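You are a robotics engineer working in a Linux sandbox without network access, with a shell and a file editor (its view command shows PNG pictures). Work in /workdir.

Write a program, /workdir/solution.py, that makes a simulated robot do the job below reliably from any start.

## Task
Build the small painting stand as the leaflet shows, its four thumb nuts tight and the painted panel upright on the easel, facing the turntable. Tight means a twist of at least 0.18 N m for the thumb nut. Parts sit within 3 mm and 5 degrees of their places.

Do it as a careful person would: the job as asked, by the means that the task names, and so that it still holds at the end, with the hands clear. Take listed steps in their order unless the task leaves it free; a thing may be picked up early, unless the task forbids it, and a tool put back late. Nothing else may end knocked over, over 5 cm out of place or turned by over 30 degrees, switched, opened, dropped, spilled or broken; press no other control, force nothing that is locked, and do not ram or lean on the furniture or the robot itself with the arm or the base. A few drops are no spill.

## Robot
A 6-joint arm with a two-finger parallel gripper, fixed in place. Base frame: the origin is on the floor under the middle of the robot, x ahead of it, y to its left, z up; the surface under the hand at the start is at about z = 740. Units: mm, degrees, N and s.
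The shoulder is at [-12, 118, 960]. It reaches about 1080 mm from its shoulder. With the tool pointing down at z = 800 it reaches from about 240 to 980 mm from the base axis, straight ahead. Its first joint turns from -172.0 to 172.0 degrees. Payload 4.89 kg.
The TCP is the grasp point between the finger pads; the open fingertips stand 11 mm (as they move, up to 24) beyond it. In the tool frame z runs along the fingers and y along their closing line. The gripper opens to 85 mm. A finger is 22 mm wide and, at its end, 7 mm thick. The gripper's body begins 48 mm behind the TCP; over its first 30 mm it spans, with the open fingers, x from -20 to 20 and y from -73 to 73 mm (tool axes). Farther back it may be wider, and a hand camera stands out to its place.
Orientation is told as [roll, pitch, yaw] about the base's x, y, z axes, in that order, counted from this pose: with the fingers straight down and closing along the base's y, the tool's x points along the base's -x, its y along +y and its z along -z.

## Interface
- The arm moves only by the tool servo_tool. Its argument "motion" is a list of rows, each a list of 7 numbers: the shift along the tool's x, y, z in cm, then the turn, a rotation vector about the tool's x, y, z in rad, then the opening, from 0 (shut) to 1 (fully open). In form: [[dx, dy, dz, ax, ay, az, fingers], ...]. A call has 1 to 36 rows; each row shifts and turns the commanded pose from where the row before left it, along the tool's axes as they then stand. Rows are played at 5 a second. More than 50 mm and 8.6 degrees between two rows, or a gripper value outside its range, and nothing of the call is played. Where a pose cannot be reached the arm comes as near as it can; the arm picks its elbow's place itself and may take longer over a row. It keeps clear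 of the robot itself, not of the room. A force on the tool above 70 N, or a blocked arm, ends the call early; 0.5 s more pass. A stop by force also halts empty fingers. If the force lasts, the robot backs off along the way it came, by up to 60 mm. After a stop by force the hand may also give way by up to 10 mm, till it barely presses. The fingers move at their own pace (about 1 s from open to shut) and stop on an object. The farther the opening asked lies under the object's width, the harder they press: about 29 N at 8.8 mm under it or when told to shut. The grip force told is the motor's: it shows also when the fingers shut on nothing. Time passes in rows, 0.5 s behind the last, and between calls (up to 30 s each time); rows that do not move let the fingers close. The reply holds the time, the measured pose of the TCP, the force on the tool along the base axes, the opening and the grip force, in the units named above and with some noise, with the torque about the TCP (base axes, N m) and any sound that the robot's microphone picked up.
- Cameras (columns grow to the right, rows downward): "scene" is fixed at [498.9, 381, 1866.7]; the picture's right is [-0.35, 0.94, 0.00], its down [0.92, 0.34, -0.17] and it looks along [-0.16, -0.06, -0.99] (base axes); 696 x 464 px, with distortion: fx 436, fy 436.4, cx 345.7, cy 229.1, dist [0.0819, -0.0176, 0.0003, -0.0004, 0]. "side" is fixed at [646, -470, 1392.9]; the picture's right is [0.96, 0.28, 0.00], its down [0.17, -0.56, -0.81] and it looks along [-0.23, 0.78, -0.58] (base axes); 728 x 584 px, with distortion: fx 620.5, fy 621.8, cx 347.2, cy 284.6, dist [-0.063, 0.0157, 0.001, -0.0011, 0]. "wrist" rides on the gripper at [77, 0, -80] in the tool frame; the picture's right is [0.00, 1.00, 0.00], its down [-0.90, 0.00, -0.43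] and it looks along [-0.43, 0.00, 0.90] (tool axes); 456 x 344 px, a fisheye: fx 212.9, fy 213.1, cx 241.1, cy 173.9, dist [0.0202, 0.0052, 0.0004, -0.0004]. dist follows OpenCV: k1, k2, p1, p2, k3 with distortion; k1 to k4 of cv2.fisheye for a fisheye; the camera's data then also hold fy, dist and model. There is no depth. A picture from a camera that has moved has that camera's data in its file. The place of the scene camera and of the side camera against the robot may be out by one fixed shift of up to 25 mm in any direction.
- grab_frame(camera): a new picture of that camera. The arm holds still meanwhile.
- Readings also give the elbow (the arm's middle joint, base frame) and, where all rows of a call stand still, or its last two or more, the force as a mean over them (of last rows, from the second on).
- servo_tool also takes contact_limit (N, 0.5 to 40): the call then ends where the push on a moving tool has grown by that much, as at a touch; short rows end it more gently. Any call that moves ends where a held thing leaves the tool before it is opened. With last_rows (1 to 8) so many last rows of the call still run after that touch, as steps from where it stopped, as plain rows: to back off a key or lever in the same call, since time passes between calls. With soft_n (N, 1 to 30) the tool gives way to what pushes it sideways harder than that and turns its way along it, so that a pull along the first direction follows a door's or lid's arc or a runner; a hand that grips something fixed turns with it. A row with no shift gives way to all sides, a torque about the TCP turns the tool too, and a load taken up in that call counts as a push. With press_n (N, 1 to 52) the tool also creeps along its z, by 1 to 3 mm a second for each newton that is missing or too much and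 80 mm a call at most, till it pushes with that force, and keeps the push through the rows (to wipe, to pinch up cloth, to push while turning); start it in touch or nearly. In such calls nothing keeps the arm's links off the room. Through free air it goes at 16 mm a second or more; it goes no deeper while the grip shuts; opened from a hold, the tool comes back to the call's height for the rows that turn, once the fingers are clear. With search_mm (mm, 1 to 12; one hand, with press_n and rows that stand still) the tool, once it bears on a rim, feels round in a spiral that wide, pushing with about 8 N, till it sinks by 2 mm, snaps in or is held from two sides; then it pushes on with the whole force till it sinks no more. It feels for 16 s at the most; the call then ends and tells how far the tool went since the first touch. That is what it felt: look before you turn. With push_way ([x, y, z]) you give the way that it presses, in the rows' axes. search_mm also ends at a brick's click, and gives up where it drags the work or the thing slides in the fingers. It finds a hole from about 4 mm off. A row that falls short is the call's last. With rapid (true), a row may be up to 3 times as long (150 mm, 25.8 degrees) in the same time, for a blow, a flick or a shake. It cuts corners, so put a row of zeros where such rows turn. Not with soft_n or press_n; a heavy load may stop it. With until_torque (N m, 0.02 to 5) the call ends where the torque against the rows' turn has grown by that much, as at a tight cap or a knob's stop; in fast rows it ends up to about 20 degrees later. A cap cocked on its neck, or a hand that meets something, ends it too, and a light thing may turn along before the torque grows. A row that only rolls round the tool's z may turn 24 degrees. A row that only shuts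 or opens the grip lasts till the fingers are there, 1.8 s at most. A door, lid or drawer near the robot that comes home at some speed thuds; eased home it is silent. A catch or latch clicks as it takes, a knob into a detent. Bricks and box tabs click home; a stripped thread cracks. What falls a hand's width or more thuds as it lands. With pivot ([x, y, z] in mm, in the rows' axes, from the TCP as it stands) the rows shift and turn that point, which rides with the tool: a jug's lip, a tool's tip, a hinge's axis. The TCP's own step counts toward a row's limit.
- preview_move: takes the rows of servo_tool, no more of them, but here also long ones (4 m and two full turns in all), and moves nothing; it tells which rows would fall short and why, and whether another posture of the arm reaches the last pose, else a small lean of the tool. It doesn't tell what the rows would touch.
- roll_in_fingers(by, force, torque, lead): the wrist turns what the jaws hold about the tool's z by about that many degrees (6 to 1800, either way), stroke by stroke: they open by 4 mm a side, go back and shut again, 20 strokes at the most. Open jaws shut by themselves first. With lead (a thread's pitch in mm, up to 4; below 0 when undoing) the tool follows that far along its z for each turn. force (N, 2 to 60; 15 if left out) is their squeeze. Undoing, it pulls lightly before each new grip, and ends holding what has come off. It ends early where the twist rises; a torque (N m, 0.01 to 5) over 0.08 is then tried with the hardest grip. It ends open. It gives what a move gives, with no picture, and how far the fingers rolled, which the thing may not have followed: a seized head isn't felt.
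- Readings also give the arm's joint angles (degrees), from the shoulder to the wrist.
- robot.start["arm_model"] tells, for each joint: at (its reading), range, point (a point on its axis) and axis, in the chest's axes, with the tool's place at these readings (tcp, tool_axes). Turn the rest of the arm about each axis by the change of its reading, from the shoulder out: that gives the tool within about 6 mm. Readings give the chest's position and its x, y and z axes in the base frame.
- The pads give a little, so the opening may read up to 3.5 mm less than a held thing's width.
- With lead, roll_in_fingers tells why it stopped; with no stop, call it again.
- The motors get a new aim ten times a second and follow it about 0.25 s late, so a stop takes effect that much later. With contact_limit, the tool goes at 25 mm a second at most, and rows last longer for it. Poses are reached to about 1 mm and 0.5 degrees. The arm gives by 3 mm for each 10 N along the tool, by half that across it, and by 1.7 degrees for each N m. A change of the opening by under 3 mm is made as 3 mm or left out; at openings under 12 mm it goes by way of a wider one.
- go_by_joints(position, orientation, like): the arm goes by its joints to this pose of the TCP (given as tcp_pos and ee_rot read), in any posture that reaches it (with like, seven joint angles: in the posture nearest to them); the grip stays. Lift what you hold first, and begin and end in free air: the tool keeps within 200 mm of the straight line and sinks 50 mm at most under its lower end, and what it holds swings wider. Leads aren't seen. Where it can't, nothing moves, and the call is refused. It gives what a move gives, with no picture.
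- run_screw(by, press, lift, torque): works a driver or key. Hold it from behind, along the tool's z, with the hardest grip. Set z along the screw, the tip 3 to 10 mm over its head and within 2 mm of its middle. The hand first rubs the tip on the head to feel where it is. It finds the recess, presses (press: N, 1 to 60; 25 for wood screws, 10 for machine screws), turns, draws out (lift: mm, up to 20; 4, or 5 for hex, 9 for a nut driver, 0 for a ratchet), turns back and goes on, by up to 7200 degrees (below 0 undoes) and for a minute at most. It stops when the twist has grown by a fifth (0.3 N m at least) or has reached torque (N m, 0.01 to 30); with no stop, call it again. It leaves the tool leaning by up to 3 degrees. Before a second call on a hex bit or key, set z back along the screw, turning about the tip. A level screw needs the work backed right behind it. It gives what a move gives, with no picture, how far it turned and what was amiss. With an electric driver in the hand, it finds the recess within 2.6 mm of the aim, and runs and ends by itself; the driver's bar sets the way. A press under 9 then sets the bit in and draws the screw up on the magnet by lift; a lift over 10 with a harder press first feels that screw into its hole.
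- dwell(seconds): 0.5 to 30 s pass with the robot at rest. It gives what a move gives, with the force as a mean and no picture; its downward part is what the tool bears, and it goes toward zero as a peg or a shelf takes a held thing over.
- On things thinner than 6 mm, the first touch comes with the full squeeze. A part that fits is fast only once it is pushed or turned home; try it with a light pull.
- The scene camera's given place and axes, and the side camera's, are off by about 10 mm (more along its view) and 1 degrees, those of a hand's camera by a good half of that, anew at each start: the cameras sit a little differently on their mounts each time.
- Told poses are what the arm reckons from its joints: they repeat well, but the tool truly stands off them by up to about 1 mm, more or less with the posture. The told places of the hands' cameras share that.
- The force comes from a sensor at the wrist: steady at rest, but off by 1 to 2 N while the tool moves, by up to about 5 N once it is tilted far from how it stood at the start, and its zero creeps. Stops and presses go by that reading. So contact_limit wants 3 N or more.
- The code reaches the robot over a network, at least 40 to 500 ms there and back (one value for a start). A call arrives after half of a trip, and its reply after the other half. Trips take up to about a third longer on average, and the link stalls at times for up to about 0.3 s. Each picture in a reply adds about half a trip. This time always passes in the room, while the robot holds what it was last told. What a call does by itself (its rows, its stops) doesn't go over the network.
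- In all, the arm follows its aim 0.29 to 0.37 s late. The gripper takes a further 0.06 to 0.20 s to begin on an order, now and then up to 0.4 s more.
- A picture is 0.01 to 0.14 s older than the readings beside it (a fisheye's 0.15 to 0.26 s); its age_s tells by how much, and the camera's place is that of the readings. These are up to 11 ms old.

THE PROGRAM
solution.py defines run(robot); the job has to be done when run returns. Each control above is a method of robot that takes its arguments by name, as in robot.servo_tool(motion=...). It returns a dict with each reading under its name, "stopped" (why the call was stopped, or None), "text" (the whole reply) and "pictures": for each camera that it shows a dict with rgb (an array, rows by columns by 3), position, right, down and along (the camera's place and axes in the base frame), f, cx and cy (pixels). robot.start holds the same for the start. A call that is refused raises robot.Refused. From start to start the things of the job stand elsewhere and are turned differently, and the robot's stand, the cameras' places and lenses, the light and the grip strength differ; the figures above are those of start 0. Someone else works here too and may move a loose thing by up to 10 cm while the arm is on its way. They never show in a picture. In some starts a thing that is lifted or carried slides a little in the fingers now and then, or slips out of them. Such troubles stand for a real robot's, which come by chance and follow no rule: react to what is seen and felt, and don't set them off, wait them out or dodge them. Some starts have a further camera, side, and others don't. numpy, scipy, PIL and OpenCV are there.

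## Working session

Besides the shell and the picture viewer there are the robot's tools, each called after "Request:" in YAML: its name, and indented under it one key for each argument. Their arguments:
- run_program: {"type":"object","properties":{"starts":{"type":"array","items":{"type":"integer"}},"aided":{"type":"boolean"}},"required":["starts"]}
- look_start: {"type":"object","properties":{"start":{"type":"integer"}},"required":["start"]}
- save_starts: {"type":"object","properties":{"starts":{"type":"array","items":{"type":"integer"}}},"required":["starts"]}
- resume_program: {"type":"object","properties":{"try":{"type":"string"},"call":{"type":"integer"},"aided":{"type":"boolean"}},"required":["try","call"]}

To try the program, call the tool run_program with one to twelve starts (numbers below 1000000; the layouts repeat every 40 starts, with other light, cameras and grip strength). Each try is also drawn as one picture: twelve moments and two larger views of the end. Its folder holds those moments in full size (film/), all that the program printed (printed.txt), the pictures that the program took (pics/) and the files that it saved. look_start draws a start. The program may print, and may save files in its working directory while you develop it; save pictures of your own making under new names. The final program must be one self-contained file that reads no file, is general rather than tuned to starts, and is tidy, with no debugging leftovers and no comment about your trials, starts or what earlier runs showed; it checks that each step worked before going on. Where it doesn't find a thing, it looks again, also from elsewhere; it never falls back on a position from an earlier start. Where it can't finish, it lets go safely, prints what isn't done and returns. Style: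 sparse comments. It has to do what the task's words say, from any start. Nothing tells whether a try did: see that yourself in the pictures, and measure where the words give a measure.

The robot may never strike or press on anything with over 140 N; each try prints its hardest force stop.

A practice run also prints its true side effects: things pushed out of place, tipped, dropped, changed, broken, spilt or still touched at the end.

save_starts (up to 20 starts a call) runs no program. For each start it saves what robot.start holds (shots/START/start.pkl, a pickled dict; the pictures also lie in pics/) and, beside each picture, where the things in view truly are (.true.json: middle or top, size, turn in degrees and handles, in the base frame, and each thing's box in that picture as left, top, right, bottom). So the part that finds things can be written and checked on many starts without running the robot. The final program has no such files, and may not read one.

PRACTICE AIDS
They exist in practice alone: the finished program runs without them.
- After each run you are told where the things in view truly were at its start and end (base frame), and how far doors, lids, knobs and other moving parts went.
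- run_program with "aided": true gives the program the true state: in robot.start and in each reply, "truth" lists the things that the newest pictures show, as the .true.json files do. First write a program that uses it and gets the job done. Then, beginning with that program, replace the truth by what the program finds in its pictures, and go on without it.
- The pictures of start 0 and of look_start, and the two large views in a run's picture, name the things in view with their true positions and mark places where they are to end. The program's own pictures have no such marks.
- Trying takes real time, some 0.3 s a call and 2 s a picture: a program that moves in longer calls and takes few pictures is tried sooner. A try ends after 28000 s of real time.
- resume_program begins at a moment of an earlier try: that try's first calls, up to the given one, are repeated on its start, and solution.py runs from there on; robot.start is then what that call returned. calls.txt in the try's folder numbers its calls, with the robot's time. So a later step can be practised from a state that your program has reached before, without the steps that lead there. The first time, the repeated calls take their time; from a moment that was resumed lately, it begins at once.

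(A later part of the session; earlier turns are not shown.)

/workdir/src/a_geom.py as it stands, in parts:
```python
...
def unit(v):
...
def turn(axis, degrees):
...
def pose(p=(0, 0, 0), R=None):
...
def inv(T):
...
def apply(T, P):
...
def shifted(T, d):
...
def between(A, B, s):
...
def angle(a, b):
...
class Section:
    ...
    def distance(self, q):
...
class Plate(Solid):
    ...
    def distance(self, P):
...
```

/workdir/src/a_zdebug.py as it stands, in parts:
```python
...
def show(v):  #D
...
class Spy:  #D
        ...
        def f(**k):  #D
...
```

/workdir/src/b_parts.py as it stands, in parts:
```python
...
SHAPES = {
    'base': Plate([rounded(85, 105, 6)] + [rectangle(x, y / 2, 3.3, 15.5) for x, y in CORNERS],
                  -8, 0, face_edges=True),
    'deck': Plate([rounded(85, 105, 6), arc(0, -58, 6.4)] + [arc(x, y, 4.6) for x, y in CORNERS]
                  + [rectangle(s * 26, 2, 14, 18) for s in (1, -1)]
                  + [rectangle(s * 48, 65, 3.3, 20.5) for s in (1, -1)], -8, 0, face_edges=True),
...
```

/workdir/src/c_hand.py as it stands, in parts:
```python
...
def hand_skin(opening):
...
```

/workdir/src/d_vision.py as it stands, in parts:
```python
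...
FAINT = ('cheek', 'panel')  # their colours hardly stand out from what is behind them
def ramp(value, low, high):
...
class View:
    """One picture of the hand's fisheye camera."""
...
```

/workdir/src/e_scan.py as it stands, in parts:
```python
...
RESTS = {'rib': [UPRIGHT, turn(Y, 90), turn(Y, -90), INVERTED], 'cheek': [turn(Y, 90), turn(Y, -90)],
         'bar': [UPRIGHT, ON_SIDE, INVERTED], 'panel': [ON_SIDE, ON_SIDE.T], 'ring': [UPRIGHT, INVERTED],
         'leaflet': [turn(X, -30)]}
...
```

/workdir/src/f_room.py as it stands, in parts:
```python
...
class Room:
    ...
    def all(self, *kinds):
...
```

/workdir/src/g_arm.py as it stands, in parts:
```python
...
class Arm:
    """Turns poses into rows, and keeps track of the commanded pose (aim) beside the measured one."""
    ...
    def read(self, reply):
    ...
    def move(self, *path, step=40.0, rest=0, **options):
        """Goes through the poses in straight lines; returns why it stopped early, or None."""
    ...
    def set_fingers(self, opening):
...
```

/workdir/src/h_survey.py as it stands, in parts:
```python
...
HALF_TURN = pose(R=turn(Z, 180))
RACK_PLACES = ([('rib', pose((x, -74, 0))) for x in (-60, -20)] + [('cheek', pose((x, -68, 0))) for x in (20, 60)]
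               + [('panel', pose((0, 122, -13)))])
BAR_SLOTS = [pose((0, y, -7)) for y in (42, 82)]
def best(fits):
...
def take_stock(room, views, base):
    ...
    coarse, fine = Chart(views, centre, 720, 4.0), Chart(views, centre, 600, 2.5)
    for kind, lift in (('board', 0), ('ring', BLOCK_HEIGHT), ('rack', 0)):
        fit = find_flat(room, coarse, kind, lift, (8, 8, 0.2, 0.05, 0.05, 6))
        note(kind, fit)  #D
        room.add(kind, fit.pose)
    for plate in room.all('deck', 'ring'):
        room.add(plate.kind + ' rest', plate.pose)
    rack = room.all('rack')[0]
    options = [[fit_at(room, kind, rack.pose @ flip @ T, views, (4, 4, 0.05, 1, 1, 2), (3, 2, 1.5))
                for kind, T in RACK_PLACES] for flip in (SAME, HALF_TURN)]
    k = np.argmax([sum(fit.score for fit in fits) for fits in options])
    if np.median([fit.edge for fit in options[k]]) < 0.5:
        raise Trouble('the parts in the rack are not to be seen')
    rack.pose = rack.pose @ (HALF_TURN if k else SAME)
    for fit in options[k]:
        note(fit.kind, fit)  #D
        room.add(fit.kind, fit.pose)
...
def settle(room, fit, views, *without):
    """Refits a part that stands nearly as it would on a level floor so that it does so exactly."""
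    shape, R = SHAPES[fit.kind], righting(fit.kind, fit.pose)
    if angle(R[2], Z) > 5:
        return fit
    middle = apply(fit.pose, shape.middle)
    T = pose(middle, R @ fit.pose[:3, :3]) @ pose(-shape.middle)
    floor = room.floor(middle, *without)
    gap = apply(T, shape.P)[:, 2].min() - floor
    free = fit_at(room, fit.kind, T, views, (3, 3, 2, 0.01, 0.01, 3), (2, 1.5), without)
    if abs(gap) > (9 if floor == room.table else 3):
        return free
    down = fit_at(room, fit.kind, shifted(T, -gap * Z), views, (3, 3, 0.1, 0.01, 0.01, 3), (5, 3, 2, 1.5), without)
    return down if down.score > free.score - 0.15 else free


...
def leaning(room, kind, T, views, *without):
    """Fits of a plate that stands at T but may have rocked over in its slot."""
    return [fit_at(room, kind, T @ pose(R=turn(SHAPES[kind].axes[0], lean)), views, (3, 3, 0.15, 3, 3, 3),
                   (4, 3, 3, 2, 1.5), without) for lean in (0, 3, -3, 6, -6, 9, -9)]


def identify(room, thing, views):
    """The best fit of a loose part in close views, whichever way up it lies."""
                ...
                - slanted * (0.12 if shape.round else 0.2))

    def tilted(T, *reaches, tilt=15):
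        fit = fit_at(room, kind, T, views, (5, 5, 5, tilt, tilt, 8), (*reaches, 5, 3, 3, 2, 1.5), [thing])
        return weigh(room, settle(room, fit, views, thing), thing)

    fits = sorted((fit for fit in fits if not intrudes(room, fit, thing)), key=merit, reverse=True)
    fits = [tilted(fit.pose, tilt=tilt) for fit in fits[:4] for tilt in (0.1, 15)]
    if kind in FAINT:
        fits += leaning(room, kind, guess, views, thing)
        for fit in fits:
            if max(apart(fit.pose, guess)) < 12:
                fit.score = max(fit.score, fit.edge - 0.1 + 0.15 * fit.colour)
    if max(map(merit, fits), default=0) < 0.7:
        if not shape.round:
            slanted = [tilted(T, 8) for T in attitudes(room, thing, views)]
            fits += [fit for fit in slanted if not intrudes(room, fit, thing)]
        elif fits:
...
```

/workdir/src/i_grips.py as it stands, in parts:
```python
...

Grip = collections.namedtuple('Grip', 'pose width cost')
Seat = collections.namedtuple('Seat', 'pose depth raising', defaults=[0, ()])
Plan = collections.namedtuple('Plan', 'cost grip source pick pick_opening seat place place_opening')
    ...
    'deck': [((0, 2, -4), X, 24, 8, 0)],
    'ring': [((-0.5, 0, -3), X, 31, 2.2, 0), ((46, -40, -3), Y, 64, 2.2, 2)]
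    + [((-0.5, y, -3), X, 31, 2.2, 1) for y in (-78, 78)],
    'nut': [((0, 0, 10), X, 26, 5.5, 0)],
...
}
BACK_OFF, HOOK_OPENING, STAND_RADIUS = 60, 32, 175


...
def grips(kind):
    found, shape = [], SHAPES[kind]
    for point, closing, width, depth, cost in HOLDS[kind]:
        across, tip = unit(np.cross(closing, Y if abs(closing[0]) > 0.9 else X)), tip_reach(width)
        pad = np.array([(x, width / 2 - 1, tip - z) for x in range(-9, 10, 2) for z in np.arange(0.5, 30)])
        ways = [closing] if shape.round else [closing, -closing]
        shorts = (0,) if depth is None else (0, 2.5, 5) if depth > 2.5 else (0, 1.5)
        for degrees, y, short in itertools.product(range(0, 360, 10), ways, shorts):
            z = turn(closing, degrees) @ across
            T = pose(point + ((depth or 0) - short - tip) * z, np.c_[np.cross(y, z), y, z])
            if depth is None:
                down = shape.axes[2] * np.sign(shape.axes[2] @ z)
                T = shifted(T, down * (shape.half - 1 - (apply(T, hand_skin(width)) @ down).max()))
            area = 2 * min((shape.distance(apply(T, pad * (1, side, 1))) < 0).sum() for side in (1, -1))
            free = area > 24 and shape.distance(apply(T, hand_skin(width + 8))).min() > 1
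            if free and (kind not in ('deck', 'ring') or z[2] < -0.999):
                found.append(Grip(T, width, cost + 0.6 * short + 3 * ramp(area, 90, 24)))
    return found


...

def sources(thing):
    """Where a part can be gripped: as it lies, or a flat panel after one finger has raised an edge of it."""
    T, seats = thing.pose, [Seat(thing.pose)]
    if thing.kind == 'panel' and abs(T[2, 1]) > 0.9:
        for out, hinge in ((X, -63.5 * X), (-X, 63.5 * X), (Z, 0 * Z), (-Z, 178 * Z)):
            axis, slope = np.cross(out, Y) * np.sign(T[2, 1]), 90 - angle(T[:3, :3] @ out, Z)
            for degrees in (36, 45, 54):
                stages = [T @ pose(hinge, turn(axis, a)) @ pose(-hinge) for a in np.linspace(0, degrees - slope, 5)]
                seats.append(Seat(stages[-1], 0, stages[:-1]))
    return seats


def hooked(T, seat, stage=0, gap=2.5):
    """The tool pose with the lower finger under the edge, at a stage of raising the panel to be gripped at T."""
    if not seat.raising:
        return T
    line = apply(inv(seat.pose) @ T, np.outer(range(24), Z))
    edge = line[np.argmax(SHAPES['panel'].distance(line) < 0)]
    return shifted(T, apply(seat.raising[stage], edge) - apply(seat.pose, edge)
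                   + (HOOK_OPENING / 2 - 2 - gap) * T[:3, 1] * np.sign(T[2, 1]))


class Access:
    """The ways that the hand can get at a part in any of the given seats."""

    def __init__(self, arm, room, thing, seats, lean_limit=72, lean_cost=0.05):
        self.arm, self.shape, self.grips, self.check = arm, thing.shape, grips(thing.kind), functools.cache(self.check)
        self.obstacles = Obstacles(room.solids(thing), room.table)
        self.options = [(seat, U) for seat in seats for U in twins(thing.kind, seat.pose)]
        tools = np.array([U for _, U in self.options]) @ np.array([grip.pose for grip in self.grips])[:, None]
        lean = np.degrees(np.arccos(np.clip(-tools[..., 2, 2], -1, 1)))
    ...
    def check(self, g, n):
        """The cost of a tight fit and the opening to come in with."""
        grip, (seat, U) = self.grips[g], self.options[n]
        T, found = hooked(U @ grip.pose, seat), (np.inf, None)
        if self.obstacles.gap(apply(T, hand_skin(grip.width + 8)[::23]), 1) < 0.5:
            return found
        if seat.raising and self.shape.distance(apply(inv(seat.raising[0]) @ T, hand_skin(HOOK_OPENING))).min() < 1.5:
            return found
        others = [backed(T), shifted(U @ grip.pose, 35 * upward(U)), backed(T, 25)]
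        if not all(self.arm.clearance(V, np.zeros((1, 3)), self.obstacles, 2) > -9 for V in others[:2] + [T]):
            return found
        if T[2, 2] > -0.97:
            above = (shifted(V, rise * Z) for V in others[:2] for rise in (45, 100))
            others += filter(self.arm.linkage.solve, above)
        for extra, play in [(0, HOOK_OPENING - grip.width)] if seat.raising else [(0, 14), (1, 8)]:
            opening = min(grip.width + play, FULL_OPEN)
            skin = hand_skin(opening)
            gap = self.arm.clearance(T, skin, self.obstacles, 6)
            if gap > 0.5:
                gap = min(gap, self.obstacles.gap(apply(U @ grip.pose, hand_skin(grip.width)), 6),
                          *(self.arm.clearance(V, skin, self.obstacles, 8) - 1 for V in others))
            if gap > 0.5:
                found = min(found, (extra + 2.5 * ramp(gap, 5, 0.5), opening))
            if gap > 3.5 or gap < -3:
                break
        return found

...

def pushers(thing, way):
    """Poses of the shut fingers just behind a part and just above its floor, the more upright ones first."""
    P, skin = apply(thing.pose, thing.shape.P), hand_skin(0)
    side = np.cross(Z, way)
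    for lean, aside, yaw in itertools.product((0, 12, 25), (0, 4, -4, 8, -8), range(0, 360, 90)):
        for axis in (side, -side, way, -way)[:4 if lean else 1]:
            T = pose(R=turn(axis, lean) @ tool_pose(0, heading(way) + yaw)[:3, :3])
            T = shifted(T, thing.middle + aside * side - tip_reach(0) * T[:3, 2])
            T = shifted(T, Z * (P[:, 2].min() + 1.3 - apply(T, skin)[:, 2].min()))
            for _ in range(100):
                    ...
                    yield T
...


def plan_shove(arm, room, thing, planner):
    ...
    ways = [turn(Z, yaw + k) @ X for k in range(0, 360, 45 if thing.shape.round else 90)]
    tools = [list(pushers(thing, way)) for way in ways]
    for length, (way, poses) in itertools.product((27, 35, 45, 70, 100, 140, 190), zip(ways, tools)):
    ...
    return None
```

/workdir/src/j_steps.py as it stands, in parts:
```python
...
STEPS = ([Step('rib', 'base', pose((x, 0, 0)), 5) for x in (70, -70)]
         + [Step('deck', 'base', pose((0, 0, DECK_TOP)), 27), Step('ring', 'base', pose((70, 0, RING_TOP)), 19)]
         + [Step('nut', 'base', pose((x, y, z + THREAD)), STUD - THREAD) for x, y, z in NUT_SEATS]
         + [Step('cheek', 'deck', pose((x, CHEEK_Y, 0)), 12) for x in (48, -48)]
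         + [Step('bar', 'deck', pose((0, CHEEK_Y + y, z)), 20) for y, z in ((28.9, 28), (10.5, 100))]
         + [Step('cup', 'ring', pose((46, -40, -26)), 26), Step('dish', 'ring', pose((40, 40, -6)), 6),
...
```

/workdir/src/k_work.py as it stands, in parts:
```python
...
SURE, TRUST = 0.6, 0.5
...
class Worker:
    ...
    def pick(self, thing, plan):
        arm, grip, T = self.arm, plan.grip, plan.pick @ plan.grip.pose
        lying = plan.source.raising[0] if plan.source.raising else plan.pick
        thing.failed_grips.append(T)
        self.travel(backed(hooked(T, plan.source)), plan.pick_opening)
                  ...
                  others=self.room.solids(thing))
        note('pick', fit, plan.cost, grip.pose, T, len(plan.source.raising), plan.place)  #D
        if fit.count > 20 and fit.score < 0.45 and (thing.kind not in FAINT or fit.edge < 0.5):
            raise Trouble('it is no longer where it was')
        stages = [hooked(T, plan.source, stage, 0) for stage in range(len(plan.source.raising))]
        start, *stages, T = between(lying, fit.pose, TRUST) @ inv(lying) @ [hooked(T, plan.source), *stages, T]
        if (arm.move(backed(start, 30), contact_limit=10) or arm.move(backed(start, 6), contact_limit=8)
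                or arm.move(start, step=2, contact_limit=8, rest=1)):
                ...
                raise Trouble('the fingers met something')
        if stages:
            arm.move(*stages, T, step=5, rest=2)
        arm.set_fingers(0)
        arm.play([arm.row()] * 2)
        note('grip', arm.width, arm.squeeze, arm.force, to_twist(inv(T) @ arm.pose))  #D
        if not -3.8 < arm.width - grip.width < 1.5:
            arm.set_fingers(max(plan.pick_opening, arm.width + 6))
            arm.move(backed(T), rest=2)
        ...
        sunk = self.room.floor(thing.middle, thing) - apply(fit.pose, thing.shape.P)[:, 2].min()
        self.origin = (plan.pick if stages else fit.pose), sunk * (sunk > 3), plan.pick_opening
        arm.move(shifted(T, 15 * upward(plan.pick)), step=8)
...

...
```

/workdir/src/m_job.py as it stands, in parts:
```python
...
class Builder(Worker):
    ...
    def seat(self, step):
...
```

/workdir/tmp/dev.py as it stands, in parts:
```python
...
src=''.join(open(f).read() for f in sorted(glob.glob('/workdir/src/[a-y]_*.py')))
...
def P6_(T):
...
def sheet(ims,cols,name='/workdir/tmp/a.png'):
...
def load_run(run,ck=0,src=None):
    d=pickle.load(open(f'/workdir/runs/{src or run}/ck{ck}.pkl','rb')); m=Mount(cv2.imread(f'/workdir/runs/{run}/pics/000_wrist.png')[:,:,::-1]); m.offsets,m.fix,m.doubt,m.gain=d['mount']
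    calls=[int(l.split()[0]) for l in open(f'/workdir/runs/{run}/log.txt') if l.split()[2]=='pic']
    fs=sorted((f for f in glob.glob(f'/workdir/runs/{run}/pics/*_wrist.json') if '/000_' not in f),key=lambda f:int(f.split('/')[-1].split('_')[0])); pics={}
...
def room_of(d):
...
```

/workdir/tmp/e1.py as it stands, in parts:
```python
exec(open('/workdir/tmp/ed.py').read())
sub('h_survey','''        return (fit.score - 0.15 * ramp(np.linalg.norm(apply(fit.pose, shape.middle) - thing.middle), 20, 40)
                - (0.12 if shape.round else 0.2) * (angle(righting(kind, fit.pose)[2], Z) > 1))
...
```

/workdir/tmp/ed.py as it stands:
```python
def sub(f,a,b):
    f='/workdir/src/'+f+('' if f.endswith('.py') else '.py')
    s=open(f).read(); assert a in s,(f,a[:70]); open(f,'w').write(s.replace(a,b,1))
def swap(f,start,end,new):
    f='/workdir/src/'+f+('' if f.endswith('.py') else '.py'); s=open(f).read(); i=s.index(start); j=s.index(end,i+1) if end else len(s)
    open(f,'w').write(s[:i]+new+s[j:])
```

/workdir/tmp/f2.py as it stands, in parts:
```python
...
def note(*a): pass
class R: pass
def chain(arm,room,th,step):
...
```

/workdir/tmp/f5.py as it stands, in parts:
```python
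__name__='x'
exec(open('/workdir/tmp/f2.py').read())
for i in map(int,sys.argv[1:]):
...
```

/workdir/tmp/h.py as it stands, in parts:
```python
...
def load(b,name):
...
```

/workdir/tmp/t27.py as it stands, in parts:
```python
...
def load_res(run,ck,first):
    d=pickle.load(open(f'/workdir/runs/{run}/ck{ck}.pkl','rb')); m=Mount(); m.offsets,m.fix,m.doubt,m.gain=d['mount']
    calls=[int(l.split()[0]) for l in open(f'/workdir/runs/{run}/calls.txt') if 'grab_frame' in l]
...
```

```bash
cd /workdir && cat > tmp/e9.py <<'EOF'
exec(open('/workdir/tmp/ed.py').read())
sub('h_survey','''RACK_PLACES = ([('rib', pose((x, -74, 0))) for x in (-60, -20)] + [('cheek', pose((x, -68, 0))) for x in (20, 60)]
               + [('panel', pose((0, 122, -13)))])''','''RACK_PLACES = ([('rib', pose((x, -73, 0))) for x in (-60, -20)] + [('cheek', pose((x, -67, 0))) for x in (20, 60)]
               + [('panel', pose((0, 132.4, -13.3)))])''')
sub('h_survey','''(4, 3, 3, 2, 1.5), without) for lean in (0, 3, -3, 6, -6, 9, -9)]''','''(4, 3, 3, 2, 1.5), without) for lean in range(-10, 11, 2)]''')
sub('h_survey','''views, (4, 4, 0.05, 1, 1, 2), (3, 2, 1.5))''','''views, (4, 4, 0.05, 1, 1, 2), (4, 3, 2, 1.5))''')
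sub('i_grips',"'Grip', 'pose width cost')","'Grip', 'pose width cost plays')")
sub('i_grips',"'Seat', 'pose depth raising', defaults=[0, ()])","'Seat', 'pose depth flat', defaults=[0, None])")
sub('i_grips','''    'ring': [((-0.5, 0, -3), X, 31, 2.2, 0), ((46, -40, -3), Y, 64, 2.2, 2)]
    + [((-0.5, y, -3), X, 31, 2.2, 1) for y in (-78, 78)],''','''    'ring': [((42.7, 3.8, -3), unit(80 * Y - 6 * X), 51, 13, 0), ((46, -40, -3), Y, 64, 2.2, 8)]
    + [((-0.5, y, -3), X, 31, 2.2, 6 + abs(y) / 78) for y in (0, -78, 78)],''')
sub('i_grips','''            free = area > 24 and shape.distance(apply(T, hand_skin(width + 8))).min() > 1
            if free and (kind not in ('deck', 'ring') or z[2] < -0.999):
                found.append(Grip(T, width, cost + 0.6 * short + 3 * ramp(area, 90, 24)))
''','''            if z[2] < -0.999 if kind in ('deck', 'ring') else area > 24:
                plays = [play for play, least in ((14, 2), (8, 1))
                         if shape.distance(apply(T, hand_skin(width + play))).min() > least]
                if 8 in plays:
                    found.append(Grip(T, width, cost + 0.6 * short + 3 * ramp(area, 90, 24), plays))
''')
swap('i_grips','def sources(','class Access','''def sources(thing):
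    """Where a part is held once gripped: as it lies, or a flat panel raised by the edge that was pinched."""
    T, seats = thing.pose, [Seat(thing.pose)]
    if thing.kind == 'panel' and abs(T[2, 1]) > 0.9:
        for out, hinge in ((X, -63.5 * X), (-X, 63.5 * X), (Z, 0 * Z), (-Z, 178 * Z)):
            axis, slope = np.cross(out, Y) * np.sign(T[2, 1]), 90 - angle(T[:3, :3] @ out, Z)
            seats += [Seat(T @ pose(hinge, turn(axis, a)) @ pose(-hinge), 0, T) for a in np.array(SKEWS) - slope]
    return seats


def hooked(T, seat):
    """Where the fingers shut for the grip T; at a flat panel the lower one reaches just under its edge."""
    if seat.flat is None:
        return T
    line = apply(inv(seat.pose) @ T, np.outer(range(24), Z))
    edge = line[np.argmax(SHAPES['panel'].distance(line) < 0)]
    return shifted(T, apply(seat.flat, edge) - apply(seat.pose, edge)
                   + (HOOK_OPENING / 2 - 5) * T[:3, 1] * np.sign(T[2, 1]))


''')
sub('i_grips','BACK_OFF, HOOK_OPENING, STAND_RADIUS = 60, 32, 175','BACK_OFF, HOOK_OPENING, STAND_RADIUS = 60, 32, 175\nSKEWS = (22, 30, 37, 44)  # between a flat panel and the fingers that pinch its edge')
sub('i_grips','''        if seat.raising and self.shape.distance(apply(inv(seat.raising[0]) @ T, hand_skin(HOOK_OPENING))).min() < 1.5:
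            return found
''','''        hook = seat.flat is not None
        if hook and self.shape.distance(apply(inv(seat.flat) @ T, hand_skin(HOOK_OPENING))).min() < 1.5:
            return found
''')
sub('i_grips','''        for extra, play in [(0, HOOK_OPENING - grip.width)] if seat.raising else [(0, 14), (1, 8)]:''','''        for extra, play in enumerate([HOOK_OPENING - grip.width] if hook else grip.plays):''')
sub('k_work','''        lying = plan.source.raising[0] if plan.source.raising else plan.pick
''','''        hook = plan.source.flat is not None
        lying = plan.source.flat if hook else plan.pick
''')
sub('k_work','len(plan.source.raising), plan.place)','hook, plan.place)')
sub('k_work','''        stages = [hooked(T, plan.source, stage, 0) for stage in range(len(plan.source.raising))]
        start, *stages, T = between(lying, fit.pose, TRUST) @ inv(lying) @ [hooked(T, plan.source), *stages, T]
''','''        start, T = between(lying, fit.pose, TRUST) @ inv(lying) @ [hooked(T, plan.source), T]
''')
sub('k_work','''        if stages:
            arm.move(*stages, T, step=5, rest=2)
        arm.set_fingers(0)
''','''        arm.set_fingers(0)
        note('pinch', arm.width, arm.squeeze, arm.force, arm.torque) if hook else 0  #D
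        if hook:
            arm.move(T, step=8, rest=2)
''')
sub('k_work','(plan.pick if stages else fit.pose)','(plan.pick if hook else fit.pose)')
EOF
python3 tmp/e9.py; cat tmp/f2.py | head -40; cat tmp/layout.py | head -60; cat tmp/pl.py
```

```text
exec(open('/workdir/tmp/dev.py').read()); exec(open('/workdir/tmp/layout.py').read())
def note(*a): pass
class R: pass
def chain(arm,room,th,step):
    seat=Seat(room.all(step.support)[0].pose@step.seat,step.depth); planner=functools.partial(plan_move,arm,room,th,seat)
    for _ in range(4):
        t0=time.time(); q=planner()
        if not q:
            s=plan_shove(arm,room,th,planner); print('  shove',s and (P6_(s[0]),s[1]),round(time.time()-t0))
            if not s: return
            th.pose=shifted(th.pose,s[1]-4*unit(s[1])); continue
        print('  plan',round(q.cost,1),'grip',P6_(q.grip.pose),'lean',angle((q.pick@q.grip.pose)[:3,2],-Z).round(),angle((q.place@q.grip.pose)[:3,2],-Z).round(),'hinged',len(q.source.raising),'direct',q.seat is seat,q.pick_opening,round(time.time()-t0))
        th.pose=q.place
        if q.seat is seat: return
if __name__=='__main__':
  R.start=pickle.load(open('/workdir/shots/7/start.pkl','rb')); arm=Arm(R)
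  d,m,pics=load_run('025_start47',16); room=room_of(d); th=room.all('panel')[0]
  th.pose=resting('panel',th.pose[:3,:3],*(th.middle[:2]+(-10,10)),room.floor(th.middle))
  views=[View(pics[c],m,85) for c in (692,694)]; t0=time.time(); f=identify(room,th,views); print(show(f),time.time()-t0); th.pose=painted_first(f.pose,views,th.pose); print(P6_(th.pose))
  chain(arm,room,th,STEPS[15])
  R.start=pickle.load(open('/workdir/shots/0/start.pkl','rb')); arm=Arm(R)
  for cs in ((529,531),(540,542)):
    d,m,pics=load_run('025_start40',9); room=room_of(d); th=min(room.all('cheek'),key=lambda t:np.linalg.norm(t.pose[:2,3]-(600,108)))
    th.pose=shifted(th.pose,(-8,6,12))
    views=[View(pics[c],m,85) for c in cs]; t0=time.time(); f=identify(room,th,views); print(show(f),time.time()-t0); th.pose=f.pose
    chain(arm,room,th,STEPS[8])
  R.start=pickle.load(open('/workdir/shots/21/start.pkl','rb')); arm=Arm(R); room=true_room(21)
  for st in STEPS[:10]:
    th=[t for t in room.all(st.kind) if not t.seat]
    if th: th[0].pose=room.all(st.support)[0].pose@st.seat; th[0].seat=st
  chain(arm,room,min(room.all('bar'),key=lambda t:t.pose[2,3]),STEPS[10])
sys.path.insert(0,'/workdir/tmp')
from tr import truth
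NAMES={'steel base plate':'base','truss rib':'rib','deck plate':'deck','ring arm':'ring','easel cheek':'cheek','cross bar':'bar','small turntable':'turntable','rinse cup':'cup','palette dish':'dish','painted panel':'panel','thumb nut':'nut'}
def true_room(i):
    ref=room_of(pickle.load(open('/workdir/runs/025_start42/ck0.pkl','rb')))
    ts=[t for t in truth(i) if t['name'] in NAMES]
    base=[t for t in ts if 'base' in t['name']][0]; room=Room(base['foot_top_z'][0])
    for t in ts:
        k=NAMES[t['name']]; R=turn(Z,t['yaw'])@turn(X,t['tilt'] if k!='panel' else 0)
        if k=='base': T=level(*t['centre'][:2],room.table+11,t['yaw'])
        else: T=pose(t['centre'],R)@pose(-SHAPES[k].middle)
        if all(np.linalg.norm(o.pose[:3,3]-T[:3,3])>3 for o in room.all(k)): room.add(k,T)
    ribs=room.all('rib'); ch=room.all('cheek')
    mid=lambda r:np.mean([t.pose[:3,3] for t in r.all('rib','cheek')],0)
    D=pose(mid(room),ch[0].pose[:3,:3])@inv(pose(mid(ref),ref.all('cheek')[0].pose[:3,:3])); D=levelled(D); D[2,3]=room.table-ref.table
    for t in ref.all('rack','leaflet','wall'): room.add(t.kind,D@t.pose)
    for p in room.all('deck','ring'): room.add(p.kind+' rest',p.pose)
    room.spots=np.c_[apply(D,ref.spots*(1,1,0))[:,:2],ref.spots[:,2]]
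    return room
_tr=true_room
def true_room(i):
    r=_tr(i); A=r.all('wall')[0].pose; q=r.spots[:,:2]@A[:2,:2]
    r.top=(A[:2,:2],q.min(0)-35,np.r_[q[:,0].max()+35,A[:2,3]@A[:2,1]-25]); return r
exec(open('/workdir/tmp/dev.py').read()); exec(open('/workdir/tmp/layout.py').read())
class R: pass
for i in map(int,sys.argv[1:]):
    R.start=pickle.load(open(f'/workdir/shots/{i}/start.pkl','rb')); arm=Arm(R); room=true_room(i); out=[]; t0=time.time()
    for st in STEPS:
        seat=Seat(room.all(st.support)[0].pose@st.seat,st.depth)
        ob=lambda th:-Obstacles(room.solids(th)).gap(th.middle[None]+(0,0,90),90)
        cands=[th for th in room.all(st.kind) if th.seat is None]
        if not cands: continue
        th=min(cands,key=ob); txt=''; worst=0
        for n in range(4):
            q=plan_move(arm,room,th,seat)
            if not q: txt+=' STUCK'; break
            direct=q.seat is seat; T=q.pick@q.grip.pose
            start=arm.viewpoint(th.middle,heading(th.middle),14,260)
            if arm.linkage.solve(start) and not arm.route(start,backed(T),hand_skin(q.pick_opening),Obstacles(room.solids(),room.table)): txt+=' NOWAY'
            pts=np.vstack([hand_skin(q.grip.width),apply(inv(q.grip.pose),th.shape.P)])
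            if not arm.route(shifted(T,35*upward(q.pick)),shifted(q.place,(q.seat.depth+15)*upward(q.place))@q.grip.pose,pts,Obstacles(room.solids(th),room.table)): txt+=' NOCARRY'
            if not direct or q.cost>6.5 or st.kind=='ring' and q.grip.width>40: txt+=f"[c{q.cost:.0f} l{angle(T[:3,2],-Z):.0f}/{angle((q.place@q.grip.pose)[:3,2],-Z):.0f} w{q.grip.width:.0f}]"
            th.pose=q.place
            if direct: break
        th.pose=seat.pose; th.seat=st
        if txt: out.append(st.kind+txt)
    print(i,f'{time.time()-t0:.0f}s','; '.join(out),flush=True)
```

```bash
cd /workdir && sed -i "s/len(q.source.raising)/q.source.flat is not None/" tmp/f2.py && cat > tmp/h6.py <<'EOF'
__name__='x'
exec(open('/workdir/tmp/f2.py').read())
import re
def p6pose(s):
    v=[float(x) for x in s.split()]; return pose(v[:3],Rotation.from_euler('xyz',v[3:],degrees=True).as_matrix())
for run,ck in [a.split(':') for a in sys.argv[1:]]:
    k=int(run.split('start')[1]); R.start=pickle.load(open(f'/workdir/shots/{k%40}/start.pkl','rb')); arm=Arm(R)
    room=room_of(pickle.load(open(f'/workdir/runs/{run}/ck{ck}.pkl','rb'))); th=room.all('panel')[0]
    L=open(f'/workdir/runs/{run}/log.txt').read(); L=L[L.index(f'STEP {ck} panel'):]; L=L[L.index('Slipped'):]
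    th.pose=p6pose(re.findall(r'inspect panel <\[([^\]]*)\]',L)[2])
    for t in list(room.things):
        if t.kind in RESTS and t.kind not in('leaflet','panel') and not t.seat: room.things.remove(t)
    rack=room.all('rack')[0].pose
    print(run,P6_(th.pose),'in rack',apply(inv(rack),th.middle).round(),'stand',apply(inv(rack),room.all('base')[0].middle).round(),flush=True)
    chain(arm,room,th,STEPS[15])
EOF
(python3 tmp/h6.py 027_start93:12 027_start96:12 027_start104:12 > tmp/o1.txt 2>&1 & python3 tmp/h6.py 027_start105:12 027_start111:12 025_start47:16; wait; cat tmp/o1.txt)
```

```text
027_start105 [680.8 228.8 762.   90.8  -0.8 -45.4] in rack [-23.  27.   2.] stand [-274.   72.  -11.]
  plan 21.9 grip [-75.57   0.   141.59 180.   -60.     0.  ] lean 54.0 61.0 hinged True direct True 32 14
027_start111 [694.3 303.  767.6  88.4   6.3 -57. ] in rack [-2. 36. 11.] stand [-204.  -55.  -11.]
  shove (array([ 575.79,  321.69,  784.08, -180.  ,    0.  , -146.82]), array([ 16.96, -25.95,   0.  ])) 44
  plan 19.8 grip [ 73.26   0.   144.9  180.    50.     0.  ] lean 57.0 51.0 hinged True direct True 32 9
025_start47 [ 643.5 -230.3  759.9   90.     0.   -90.4] in rack [ 0. 28.  1.] stand [-258.   56.  -11.]
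  shove (array([ 555.05, -151.1 ,  783.3 ,  180.  ,    0.  ,   89.6 ]), array([ -0.22, -31.  ,   0.  ])) 32
  plan 21.6 grip [ 75.57   0.   171.59 180.   -60.   180.  ] lean 53.0 61.0 hinged True direct True 32 6
027_start93 [645.9 295.6 761.9  88.3  -2.  -46. ] in rack [ 3. 33.  5.] stand [-286.  -21.  -12.]
  shove None 49
027_start96 [656.9 326.2 759.3  90.1   0.1 -42.5] in rack [-0. 28.  1.] stand [-247.   -8.  -11.]
  shove None 37
027_start104 [706.1 261.8 766.2  91.1   3.7 -52.8] in rack [ 2. 37.  7.] stand [-286.   35.  -11.]
  shove (array([682.51, 145.54, 782.12, 180.  ,   0.  , -52.87]), array([-18.71,  24.72,   0.  ])) 43
  plan 13.3 grip [-59.09   0.   180.37 180.    10.   180.  ] lean 46.0 16.0 hinged True direct True 32 2
```

```bash
cd /workdir && cat > tmp/h7.py <<'EOF'
__name__='x'
exec(open('/workdir/tmp/f2.py').read())
import re
def p6pose(s):
    v=[float(x) for x in s.split()]; return pose(v[:3],Rotation.from_euler('xyz',v[3:],degrees=True).as_matrix())
def plot(room,name,extra=()):
    im=np.full((800,800,3),255,np.uint8); f=lambda P:np.c_[700-P[:,1]*.62-150,800-P[:,0]*.62-50].astype(int)
    for t in room.things:
        if t.kind!='wall':
            for u in f(apply(t.pose,t.shape.P)): cv2.circle(im,tuple(u.tolist()),0,(200,0,0) if t.kind=='panel' else (0,0,0))
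    A,lo,hi=room.top; cv2.polylines(im,[f(np.array([(lo[0],lo[1]),(hi[0],lo[1]),(hi[0],hi[1]),(lo[0],hi[1])])@A.T)],True,(0,150,0))
    cv2.circle(im,tuple(f(np.zeros((1,3)))[0].tolist()),5,(0,0,255)); return im
ims=[]
for run,ck in [a.split(':') for a in sys.argv[1:]]:
    k=int(run.split('start')[1]); R.start=pickle.load(open(f'/workdir/shots/{k%40}/start.pkl','rb')); arm=Arm(R)
    room=room_of(pickle.load(open(f'/workdir/runs/{run}/ck{ck}.pkl','rb'))); th=room.all('panel')[0]
    L=open(f'/workdir/runs/{run}/log.txt').read(); L=L[L.index(f'STEP {ck} panel'):]; L=L[L.index('Slipped'):]
    th.pose=p6pose(re.findall(r'inspect panel <\[([^\]]*)\]',L)[2])
    for t in list(room.things):
        if t.kind in RESTS and t.kind not in('leaflet','panel') and not t.seat: room.things.remove(t)
    rack=room.all('rack')[0].pose; ims.append(plot(room,run)); T0=th.pose
    for way in (X,-X,Y,-Y):
        for length in (27,35,45,70,110,140):
            if way[1] and length<70 or way[0] and length>70: continue
            th.pose=shifted(T0,rack[:3,:3]@way*length); src=Access(arm,room,th,sources(th))
            ok=[(g,src.best(g)) for g in np.flatnonzero(np.isfinite(src.costs.min(1)))[::3]]
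            ok=[(g,b) for g,b in ok if b[1]]
            print(run,way,length,len(ok),[(P6_(src.grips[g].pose).round(),round(b[0],1)) for g,b in ok[:2]],flush=True)
sheet(ims,2)
EOF
python3 tmp/h7.py 027_start93:12 027_start96:12
```

```text
027_start93 [1. 0. 0.] 27 53 [(array([ 76.,   0.,  26.,   0., -80.,   0.]), np.float64(4.0)), (array([ 76.,   0.,  26.,   0.,  80., 180.]), np.float64(4.3))]
027_start93 [1. 0. 0.] 35 26 [(array([ 76.,   0.,  26.,   0., -80.,   0.]), np.float64(4.2)), (array([ 76.,   0.,  26.,   0.,  80., 180.]), np.float64(4.5))]
027_start93 [1. 0. 0.] 45 42 [(array([ 76.,   0.,  26.,   0., -80.,   0.]), np.float64(4.3)), (array([ 76.,   0.,  26.,   0.,  80., 180.]), np.float64(4.6))]
027_start93 [1. 0. 0.] 70 72 [(array([ 70.,   0.,  83., 180.,  40.,   0.]), np.float64(4.1)), (array([ 73.,   0.,  80., 180., -50., 180.]), np.float64(2.8))]
027_start93 [-1. -0. -0.] 27 3 [(array([-76.,   0.,  18.,   0.,  60.,   0.]), np.float64(5.5)), (array([-77.,   0.,  22.,   0.,  70.,   0.]), np.float64(4.4))]
027_start93 [-1. -0. -0.] 35 4 [(array([-76.,   0.,  18.,   0.,  60.,   0.]), np.float64(5.5)), (array([-76.,   0.,  18.,   0., -60., 180.]), np.float64(5.1))]
027_start93 [-1. -0. -0.] 45 4 [(array([-76.,   0.,  18.,   0.,  60.,   0.]), np.float64(5.5)), (array([-76.,   0.,  18.,   0., -60., 180.]), np.float64(5.1))]
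027_start93 [-1. -0. -0.] 70 2 [(array([-76.,   0.,  18.,   0.,  60.,   0.]), np.float64(5.5)), (array([-77.,   0.,  22.,   0.,  70.,   0.]), np.float64(4.5))]
027_start93 [0. 1. 0.] 70 1 [(array([-77.,   0.,  22.,   0., -70., 180.]), np.float64(5.0))]
027_start93 [0. 1. 0.] 110 21 [(array([-78.,   0.,  26.,   0., -80., 180.]), np.float64(3.0)), (array([-77.,   0.,  57.,   0., -70., 180.]), np.float64(3.3))]
027_start93 [0. 1. 0.] 140 22 [(array([-79.,   0.,  30., 180., -90.,   0.]), np.float64(4.0)), (array([-78.,   0.,  61.,   0., -80., 180.]), np.float64(2.4))]
027_start93 [-0. -1. -0.] 70 0 []
027_start93 [-0. -1. -0.] 110 8 [(array([  8.,   0., 192., 180., -20., 180.]), np.float64(2.5)), (array([  8.,   0., 192., 180.,  20.,   0.]), np.float64(3.1))]
027_start93 [-0. -1. -0.] 140 42 [(array([ 32.,   0., 178., 180., -20., 180.]), np.float64(4.6)), (array([ 32.,   0., 178., 180.,  20.,   0.]), np.float64(4.8))]
027_start96 [1. 0. 0.] 27 2 [(array([ 74.,   0., 160.,   0., -90.,   0.]), np.float64(4.5)), (array([ 74.,   0., 160., 180.,  90.,   0.]), np.float64(4.8))]
027_start96 [1. 0. 0.] 35 2 [(array([ 74.,   0., 160.,   0., -90.,   0.]), np.float64(4.5)), (array([ 74.,   0., 160., 180.,  90.,   0.]), np.float64(4.8))]
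027_start96 [1. 0. 0.] 45 2 [(array([ 74.,   0., 160.,   0., -90.,   0.]), np.float64(4.5)), (array([ 74.,   0., 160., 180.,  90.,   0.]), np.float64(4.8))]
027_start96 [1. 0. 0.] 70 24 [(array([ 75.,   0.,  37., 180., -70., 180.]), np.float64(4.6)), (array([ 75.,   0.,  37., 180.,  70.,   0.]), np.float64(5.0))]
027_start96 [-1. -0. -0.] 27 4 [(array([-76.,   0.,  18.,   0.,  60.,   0.]), np.float64(5.1)), (array([-76.,   0.,  18.,   0., -60., 180.]), np.float64(4.7))]
027_start96 [-1. -0. -0.] 35 4 [(array([-76.,   0.,  18.,   0.,  60.,   0.]), np.float64(5.1)), (array([-76.,   0.,  18.,   0., -60., 180.]), np.float64(4.7))]
027_start96 [-1. -0. -0.] 45 4 [(array([-76.,   0.,  18.,   0.,  60.,   0.]), np.float64(5.1)), (array([-76.,   0.,  18.,   0., -60., 180.]), np.float64(4.7))]
027_start96 [-1. -0. -0.] 70 2 [(array([-76.,   0.,  18.,   0.,  60.,   0.]), np.float64(5.1)), (array([-76.,   0.,  18.,   0., -60., 180.]), np.float64(4.7))]
027_start96 [0. 1. 0.] 70 0 []
027_start96 [0. 1. 0.] 110 13 [(array([-77.,   0.,  22.,   0., -70., 180.]), np.float64(3.7)), (array([-78.,   0.,  26.,   0., -80., 180.]), np.float64(2.8))]
027_start96 [0. 1. 0.] 140 22 [(array([-77.,   0.,  22.,   0., -70., 180.]), np.float64(4.1)), (array([-78.,   0.,  26.,   0., -80., 180.]), np.float64(2.8))]
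027_start96 [-0. -1. -0.] 70 0 []
027_start96 [-0. -1. -0.] 110 5 [(array([  4.,   0., 193., 180., -10., 180.]), np.float64(3.1)), (array([  8.,   0., 192., 180., -20., 180.]), np.float64(4.0))]
027_start96 [-0. -1. -0.] 140 9 [(array([  8.,   0., 192., 180., -20., 180.]), np.float64(4.0)), (array([  8.,   0., 192., 180.,  20.,   0.]), np.float64(5.0))]<sys>:0: UserWarning: Gimbal lock detected. Setting third angle to zero since it is not possible to uniquely determine all angles.
```

View /workdir/tmp/a.png

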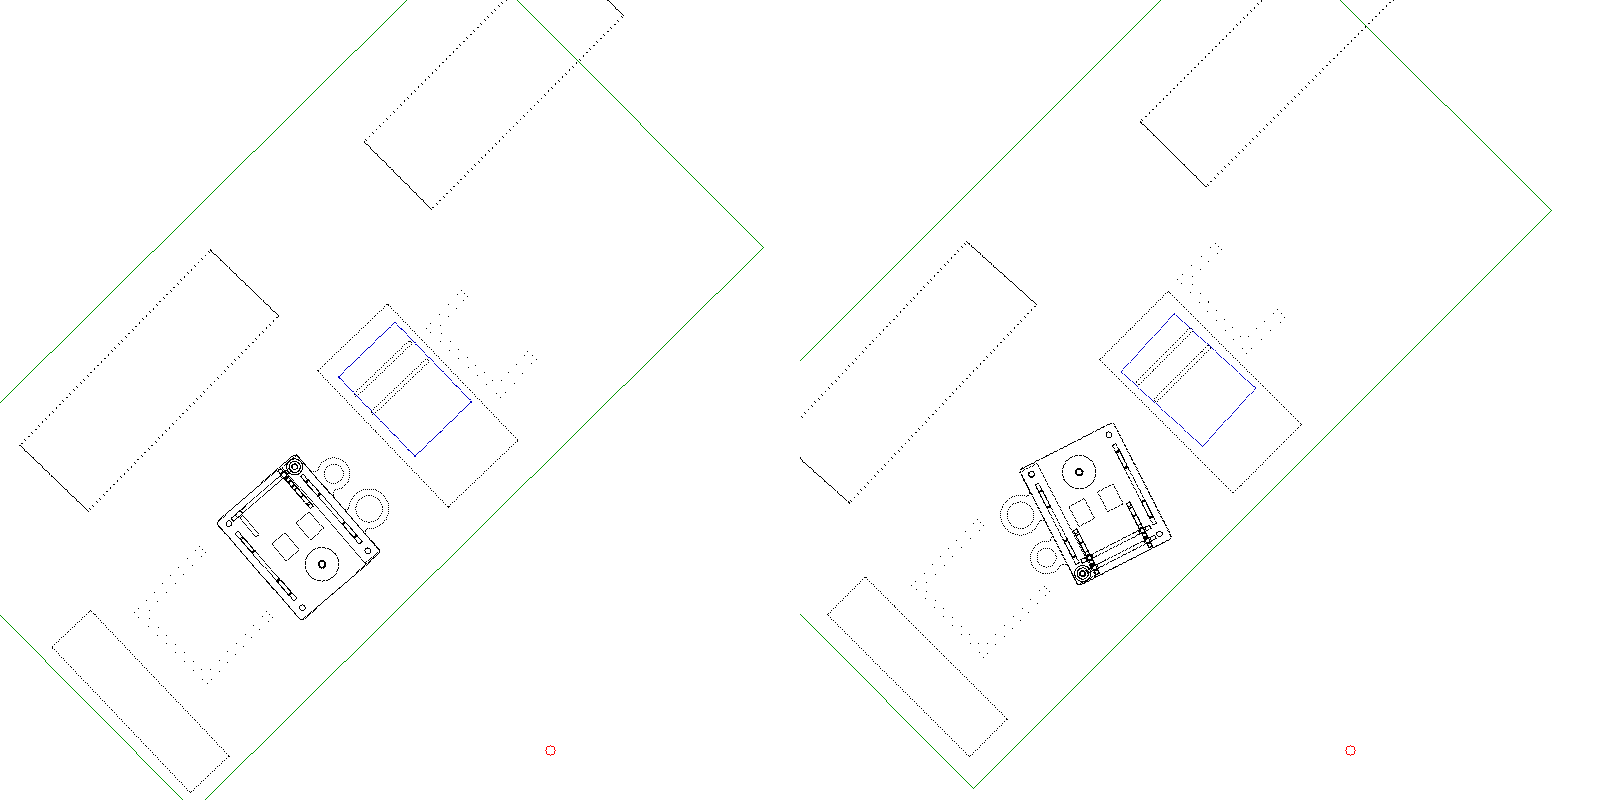

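```bash
cd /workdir && cat > tmp/e9.py <<'EOF'
exec(open('/workdir/tmp/ed.py').read())
sub('h_survey','''    if abs(gap) > (9 if floor == room.table else 3):
''','''    may_stand_in_slot = floor > room.table and T[2, 2] > 0.9
    if abs(gap) > (3 if may_stand_in_slot else 9):
''')
sub('h_survey','''    if kind in FAINT:
        fits += leaning(''','''    if kind in FAINT and guess[2, 2] > 0.9:
        fits += leaning(''')
sub('i_grips','def pushers(thing, way):','def pushers(thing, way, floor):')
sub('i_grips','''    P, skin = apply(thing.pose, thing.shape.P), hand_skin(0)
    side = np.cross(Z, way)
''','''    skin, side = hand_skin(0), np.cross(Z, way)
''')
sub('i_grips','P[:, 2].min() + 1.3 - ','floor + 1.3 - ')
sub('i_grips','list(pushers(thing, way))','list(pushers(thing, way, max(floor, P[:, 2].min() - 2.5)))')
EOF
python3 tmp/e9.py; cat > tmp/h8.py <<'EOF'
exec(open('/workdir/tmp/dev.py').read())
import re
def p6pose(s):
    v=[float(x) for x in s.split()]; return pose(v[:3],Rotation.from_euler('xyz',v[3:],degrees=True).as_matrix())
for run,ck in [a.split(':') for a in sys.argv[1:]]:
    d,m,pics=load_run(run,ck); room=room_of(d); th=room.all('panel')[0]
    L=open(f'/workdir/runs/{run}/log.txt').read(); L=L[L.index(f'STEP {ck} panel'):]; L=L[L.index('Slipped'):]
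    ins=re.findall(r'(\d+) +\d+ inspect panel <\[([^\]]*)\]',L)
    for (c0,p0),(c,p) in list(zip(ins,ins[1:]))[:2]:
        th.pose=p6pose(p0); cs=[k for k in pics if k<=int(c)][-2:]
        f=identify(room,th,[View(pics[k],m,85) for k in cs]); print(run,cs,show(f),'was',p,'rack',room.all('rack')[0].pose[2,3].round(1),flush=True)
EOF
(python3 tmp/h8.py 027_start93:12 027_start96:12 027_start104:12 > tmp/o1.txt 2>&1; python3 tmp/h6.py 027_start93:12 >> tmp/o1.txt 2>&1 ) & python3 tmp/h8.py 027_start105:12 027_start111:12 025_start47:16;  python3 tmp/h6.py 027_start96:12; wait; cat tmp/o1.txt
```

```text
027_start105 [863, 865] <[554.7 104.3 760.3  90.    0.  134.5] d[ 0.9  0.3 -0.2 -0.  -0.  -0.2] e0.74 c0.74 s0.72 n508> was 680.8 229. 761.9 90.8 -1.2 -45.5 rack 758.5
027_start105 [867, 869] <[681.7 228.8 760.4  90.   -0.  -45.6] d[ 0.7  0.1 -0.1  0.  -0.  -0.2] e0.74 c0.80 s0.75 n508> was 680.8 228.8 762. 90.8 -0.8 -45.4 rack 758.5
027_start111 [1379, 1381] <[693.5 301.9 769.2  89.4   6.  -57.1] d[-3.7 -4.1  3.9  2.5 -3.7 -0.8] e0.91 c0.85 s0.86 n508> was 693.5 301.9 769.2 89.4 6.1 -57.1 rack 758.6
027_start111 [1383, 1385] <[694.3 303.  767.5  88.4   6.3 -57. ] d[ 7.2  3.5  7.7  0.7 12.1  2.2] e0.93 c0.86 s0.87 n498> was 694.3 303. 767.6 88.4 6.3 -57.  rack 758.6
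025_start47 [696, 698] <[ 643.8 -230.   760.3  -90.     0.    89.6] d[-0.3 -0.  -0.2 -0.   0.   0.2] e0.81 c0.69 s0.73 n508> was  643.7 -230.1 760. 90. -0. -90.4 rack 758.5
025_start47 [702, 704] <[ 643.6 -230.2  760.3   90.     0.   -90.4] d[-0.4  0.8 -0.2  0.   0.  -0. ] e0.77 c0.72 s0.72 n508> was  643.5 -230.3 759.9 90. 0. -90.4 rack 758.5
027_start96 [656.9 326.2 759.3  90.1   0.1 -42.5] in rack [-0. 28.  1.] stand [-247.   -8.  -11.]
  shove (array([538.73, 313.77, 783.74, 180.  ,   0.  , 137.5 ]), array([ 22.86, -20.94,   0.  ])) 42
  plan 21.4 grip [ 74.93   0.   167.07 180.   -70.   180.  ] lean 49.0 70.0 hinged True direct True 32 5
027_start93 [781, 783] <[644.6 293.2 761.6 -90.   -0.  133.2] d[-1.  -1.4  0.1  0.   0.  -0.6] e0.67 c0.60 s0.61 n452> was 644.8 294.4 763.9 90. -0. -46.  rack 759.4
027_start93 [783, 785] <[645.8 294.7 761.7 -90.    0.  133.6] d[ 0.6 -1.2  0.2 -0.  -0.  -0.2] e0.56 c0.61 s0.57 n452> was 645.9 295.6 761.9 88.3 -2. -46.  rack 759.4
027_start96 [852, 854] <[657.4 326.6 759.9  90.   -0.  -42.5] d[ 0.   0.3 -0.4 -0.  -0.  -0.1] e0.95 c0.64 s0.77 n392> was 657.3 326.4 759.2 90. 0.2 -42.5 rack 758.3
027_start96 [856, 858] <[656.8 326.3 759.9  90.   -0.  -42.6] d[-0.1  0.1 -0.4  0.  -0.  -0.1] e0.94 c0.59 s0.74 n395> was 656.9 326.2 759.3 90.1 0.1 -42.5 rack 758.3
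027_start104 [1105, 1107] <[561.8 153.1 759.5  90.   -0.  127.2] d[-1.2 -0.5  0.1  0.  -0.  -0.2] e0.44 c0.50 s0.45 n508> was 704.5 261.6 768. 92.1 3.6 -52.5 rack 757.4
027_start104 [1109, 1111] <[565.  156.2 759.5  90.    0.  126.4] d[ 1.5  0.8  0.1 -0.   0.  -0.8] e0.56 c0.61 s0.56 n508> was 706.1 261.8 766.2 91.1 3.7 -52.8 rack 757.4
027_start93 [645.9 295.6 761.9  88.3  -2.  -46. ] in rack [ 3. 33.  5.] stand [-286.  -21.  -12.]
  shove (array([527.28, 290.49, 784.85, 180.  ,   0.  , 133.94]), array([ 21.51, -22.32,   0.  ])) 44
  plan 16.8 grip [ 69.43   0.   141.69 180.   -50.   180.  ] lean 57.0 51.0 hinged True direct True 32 4
```

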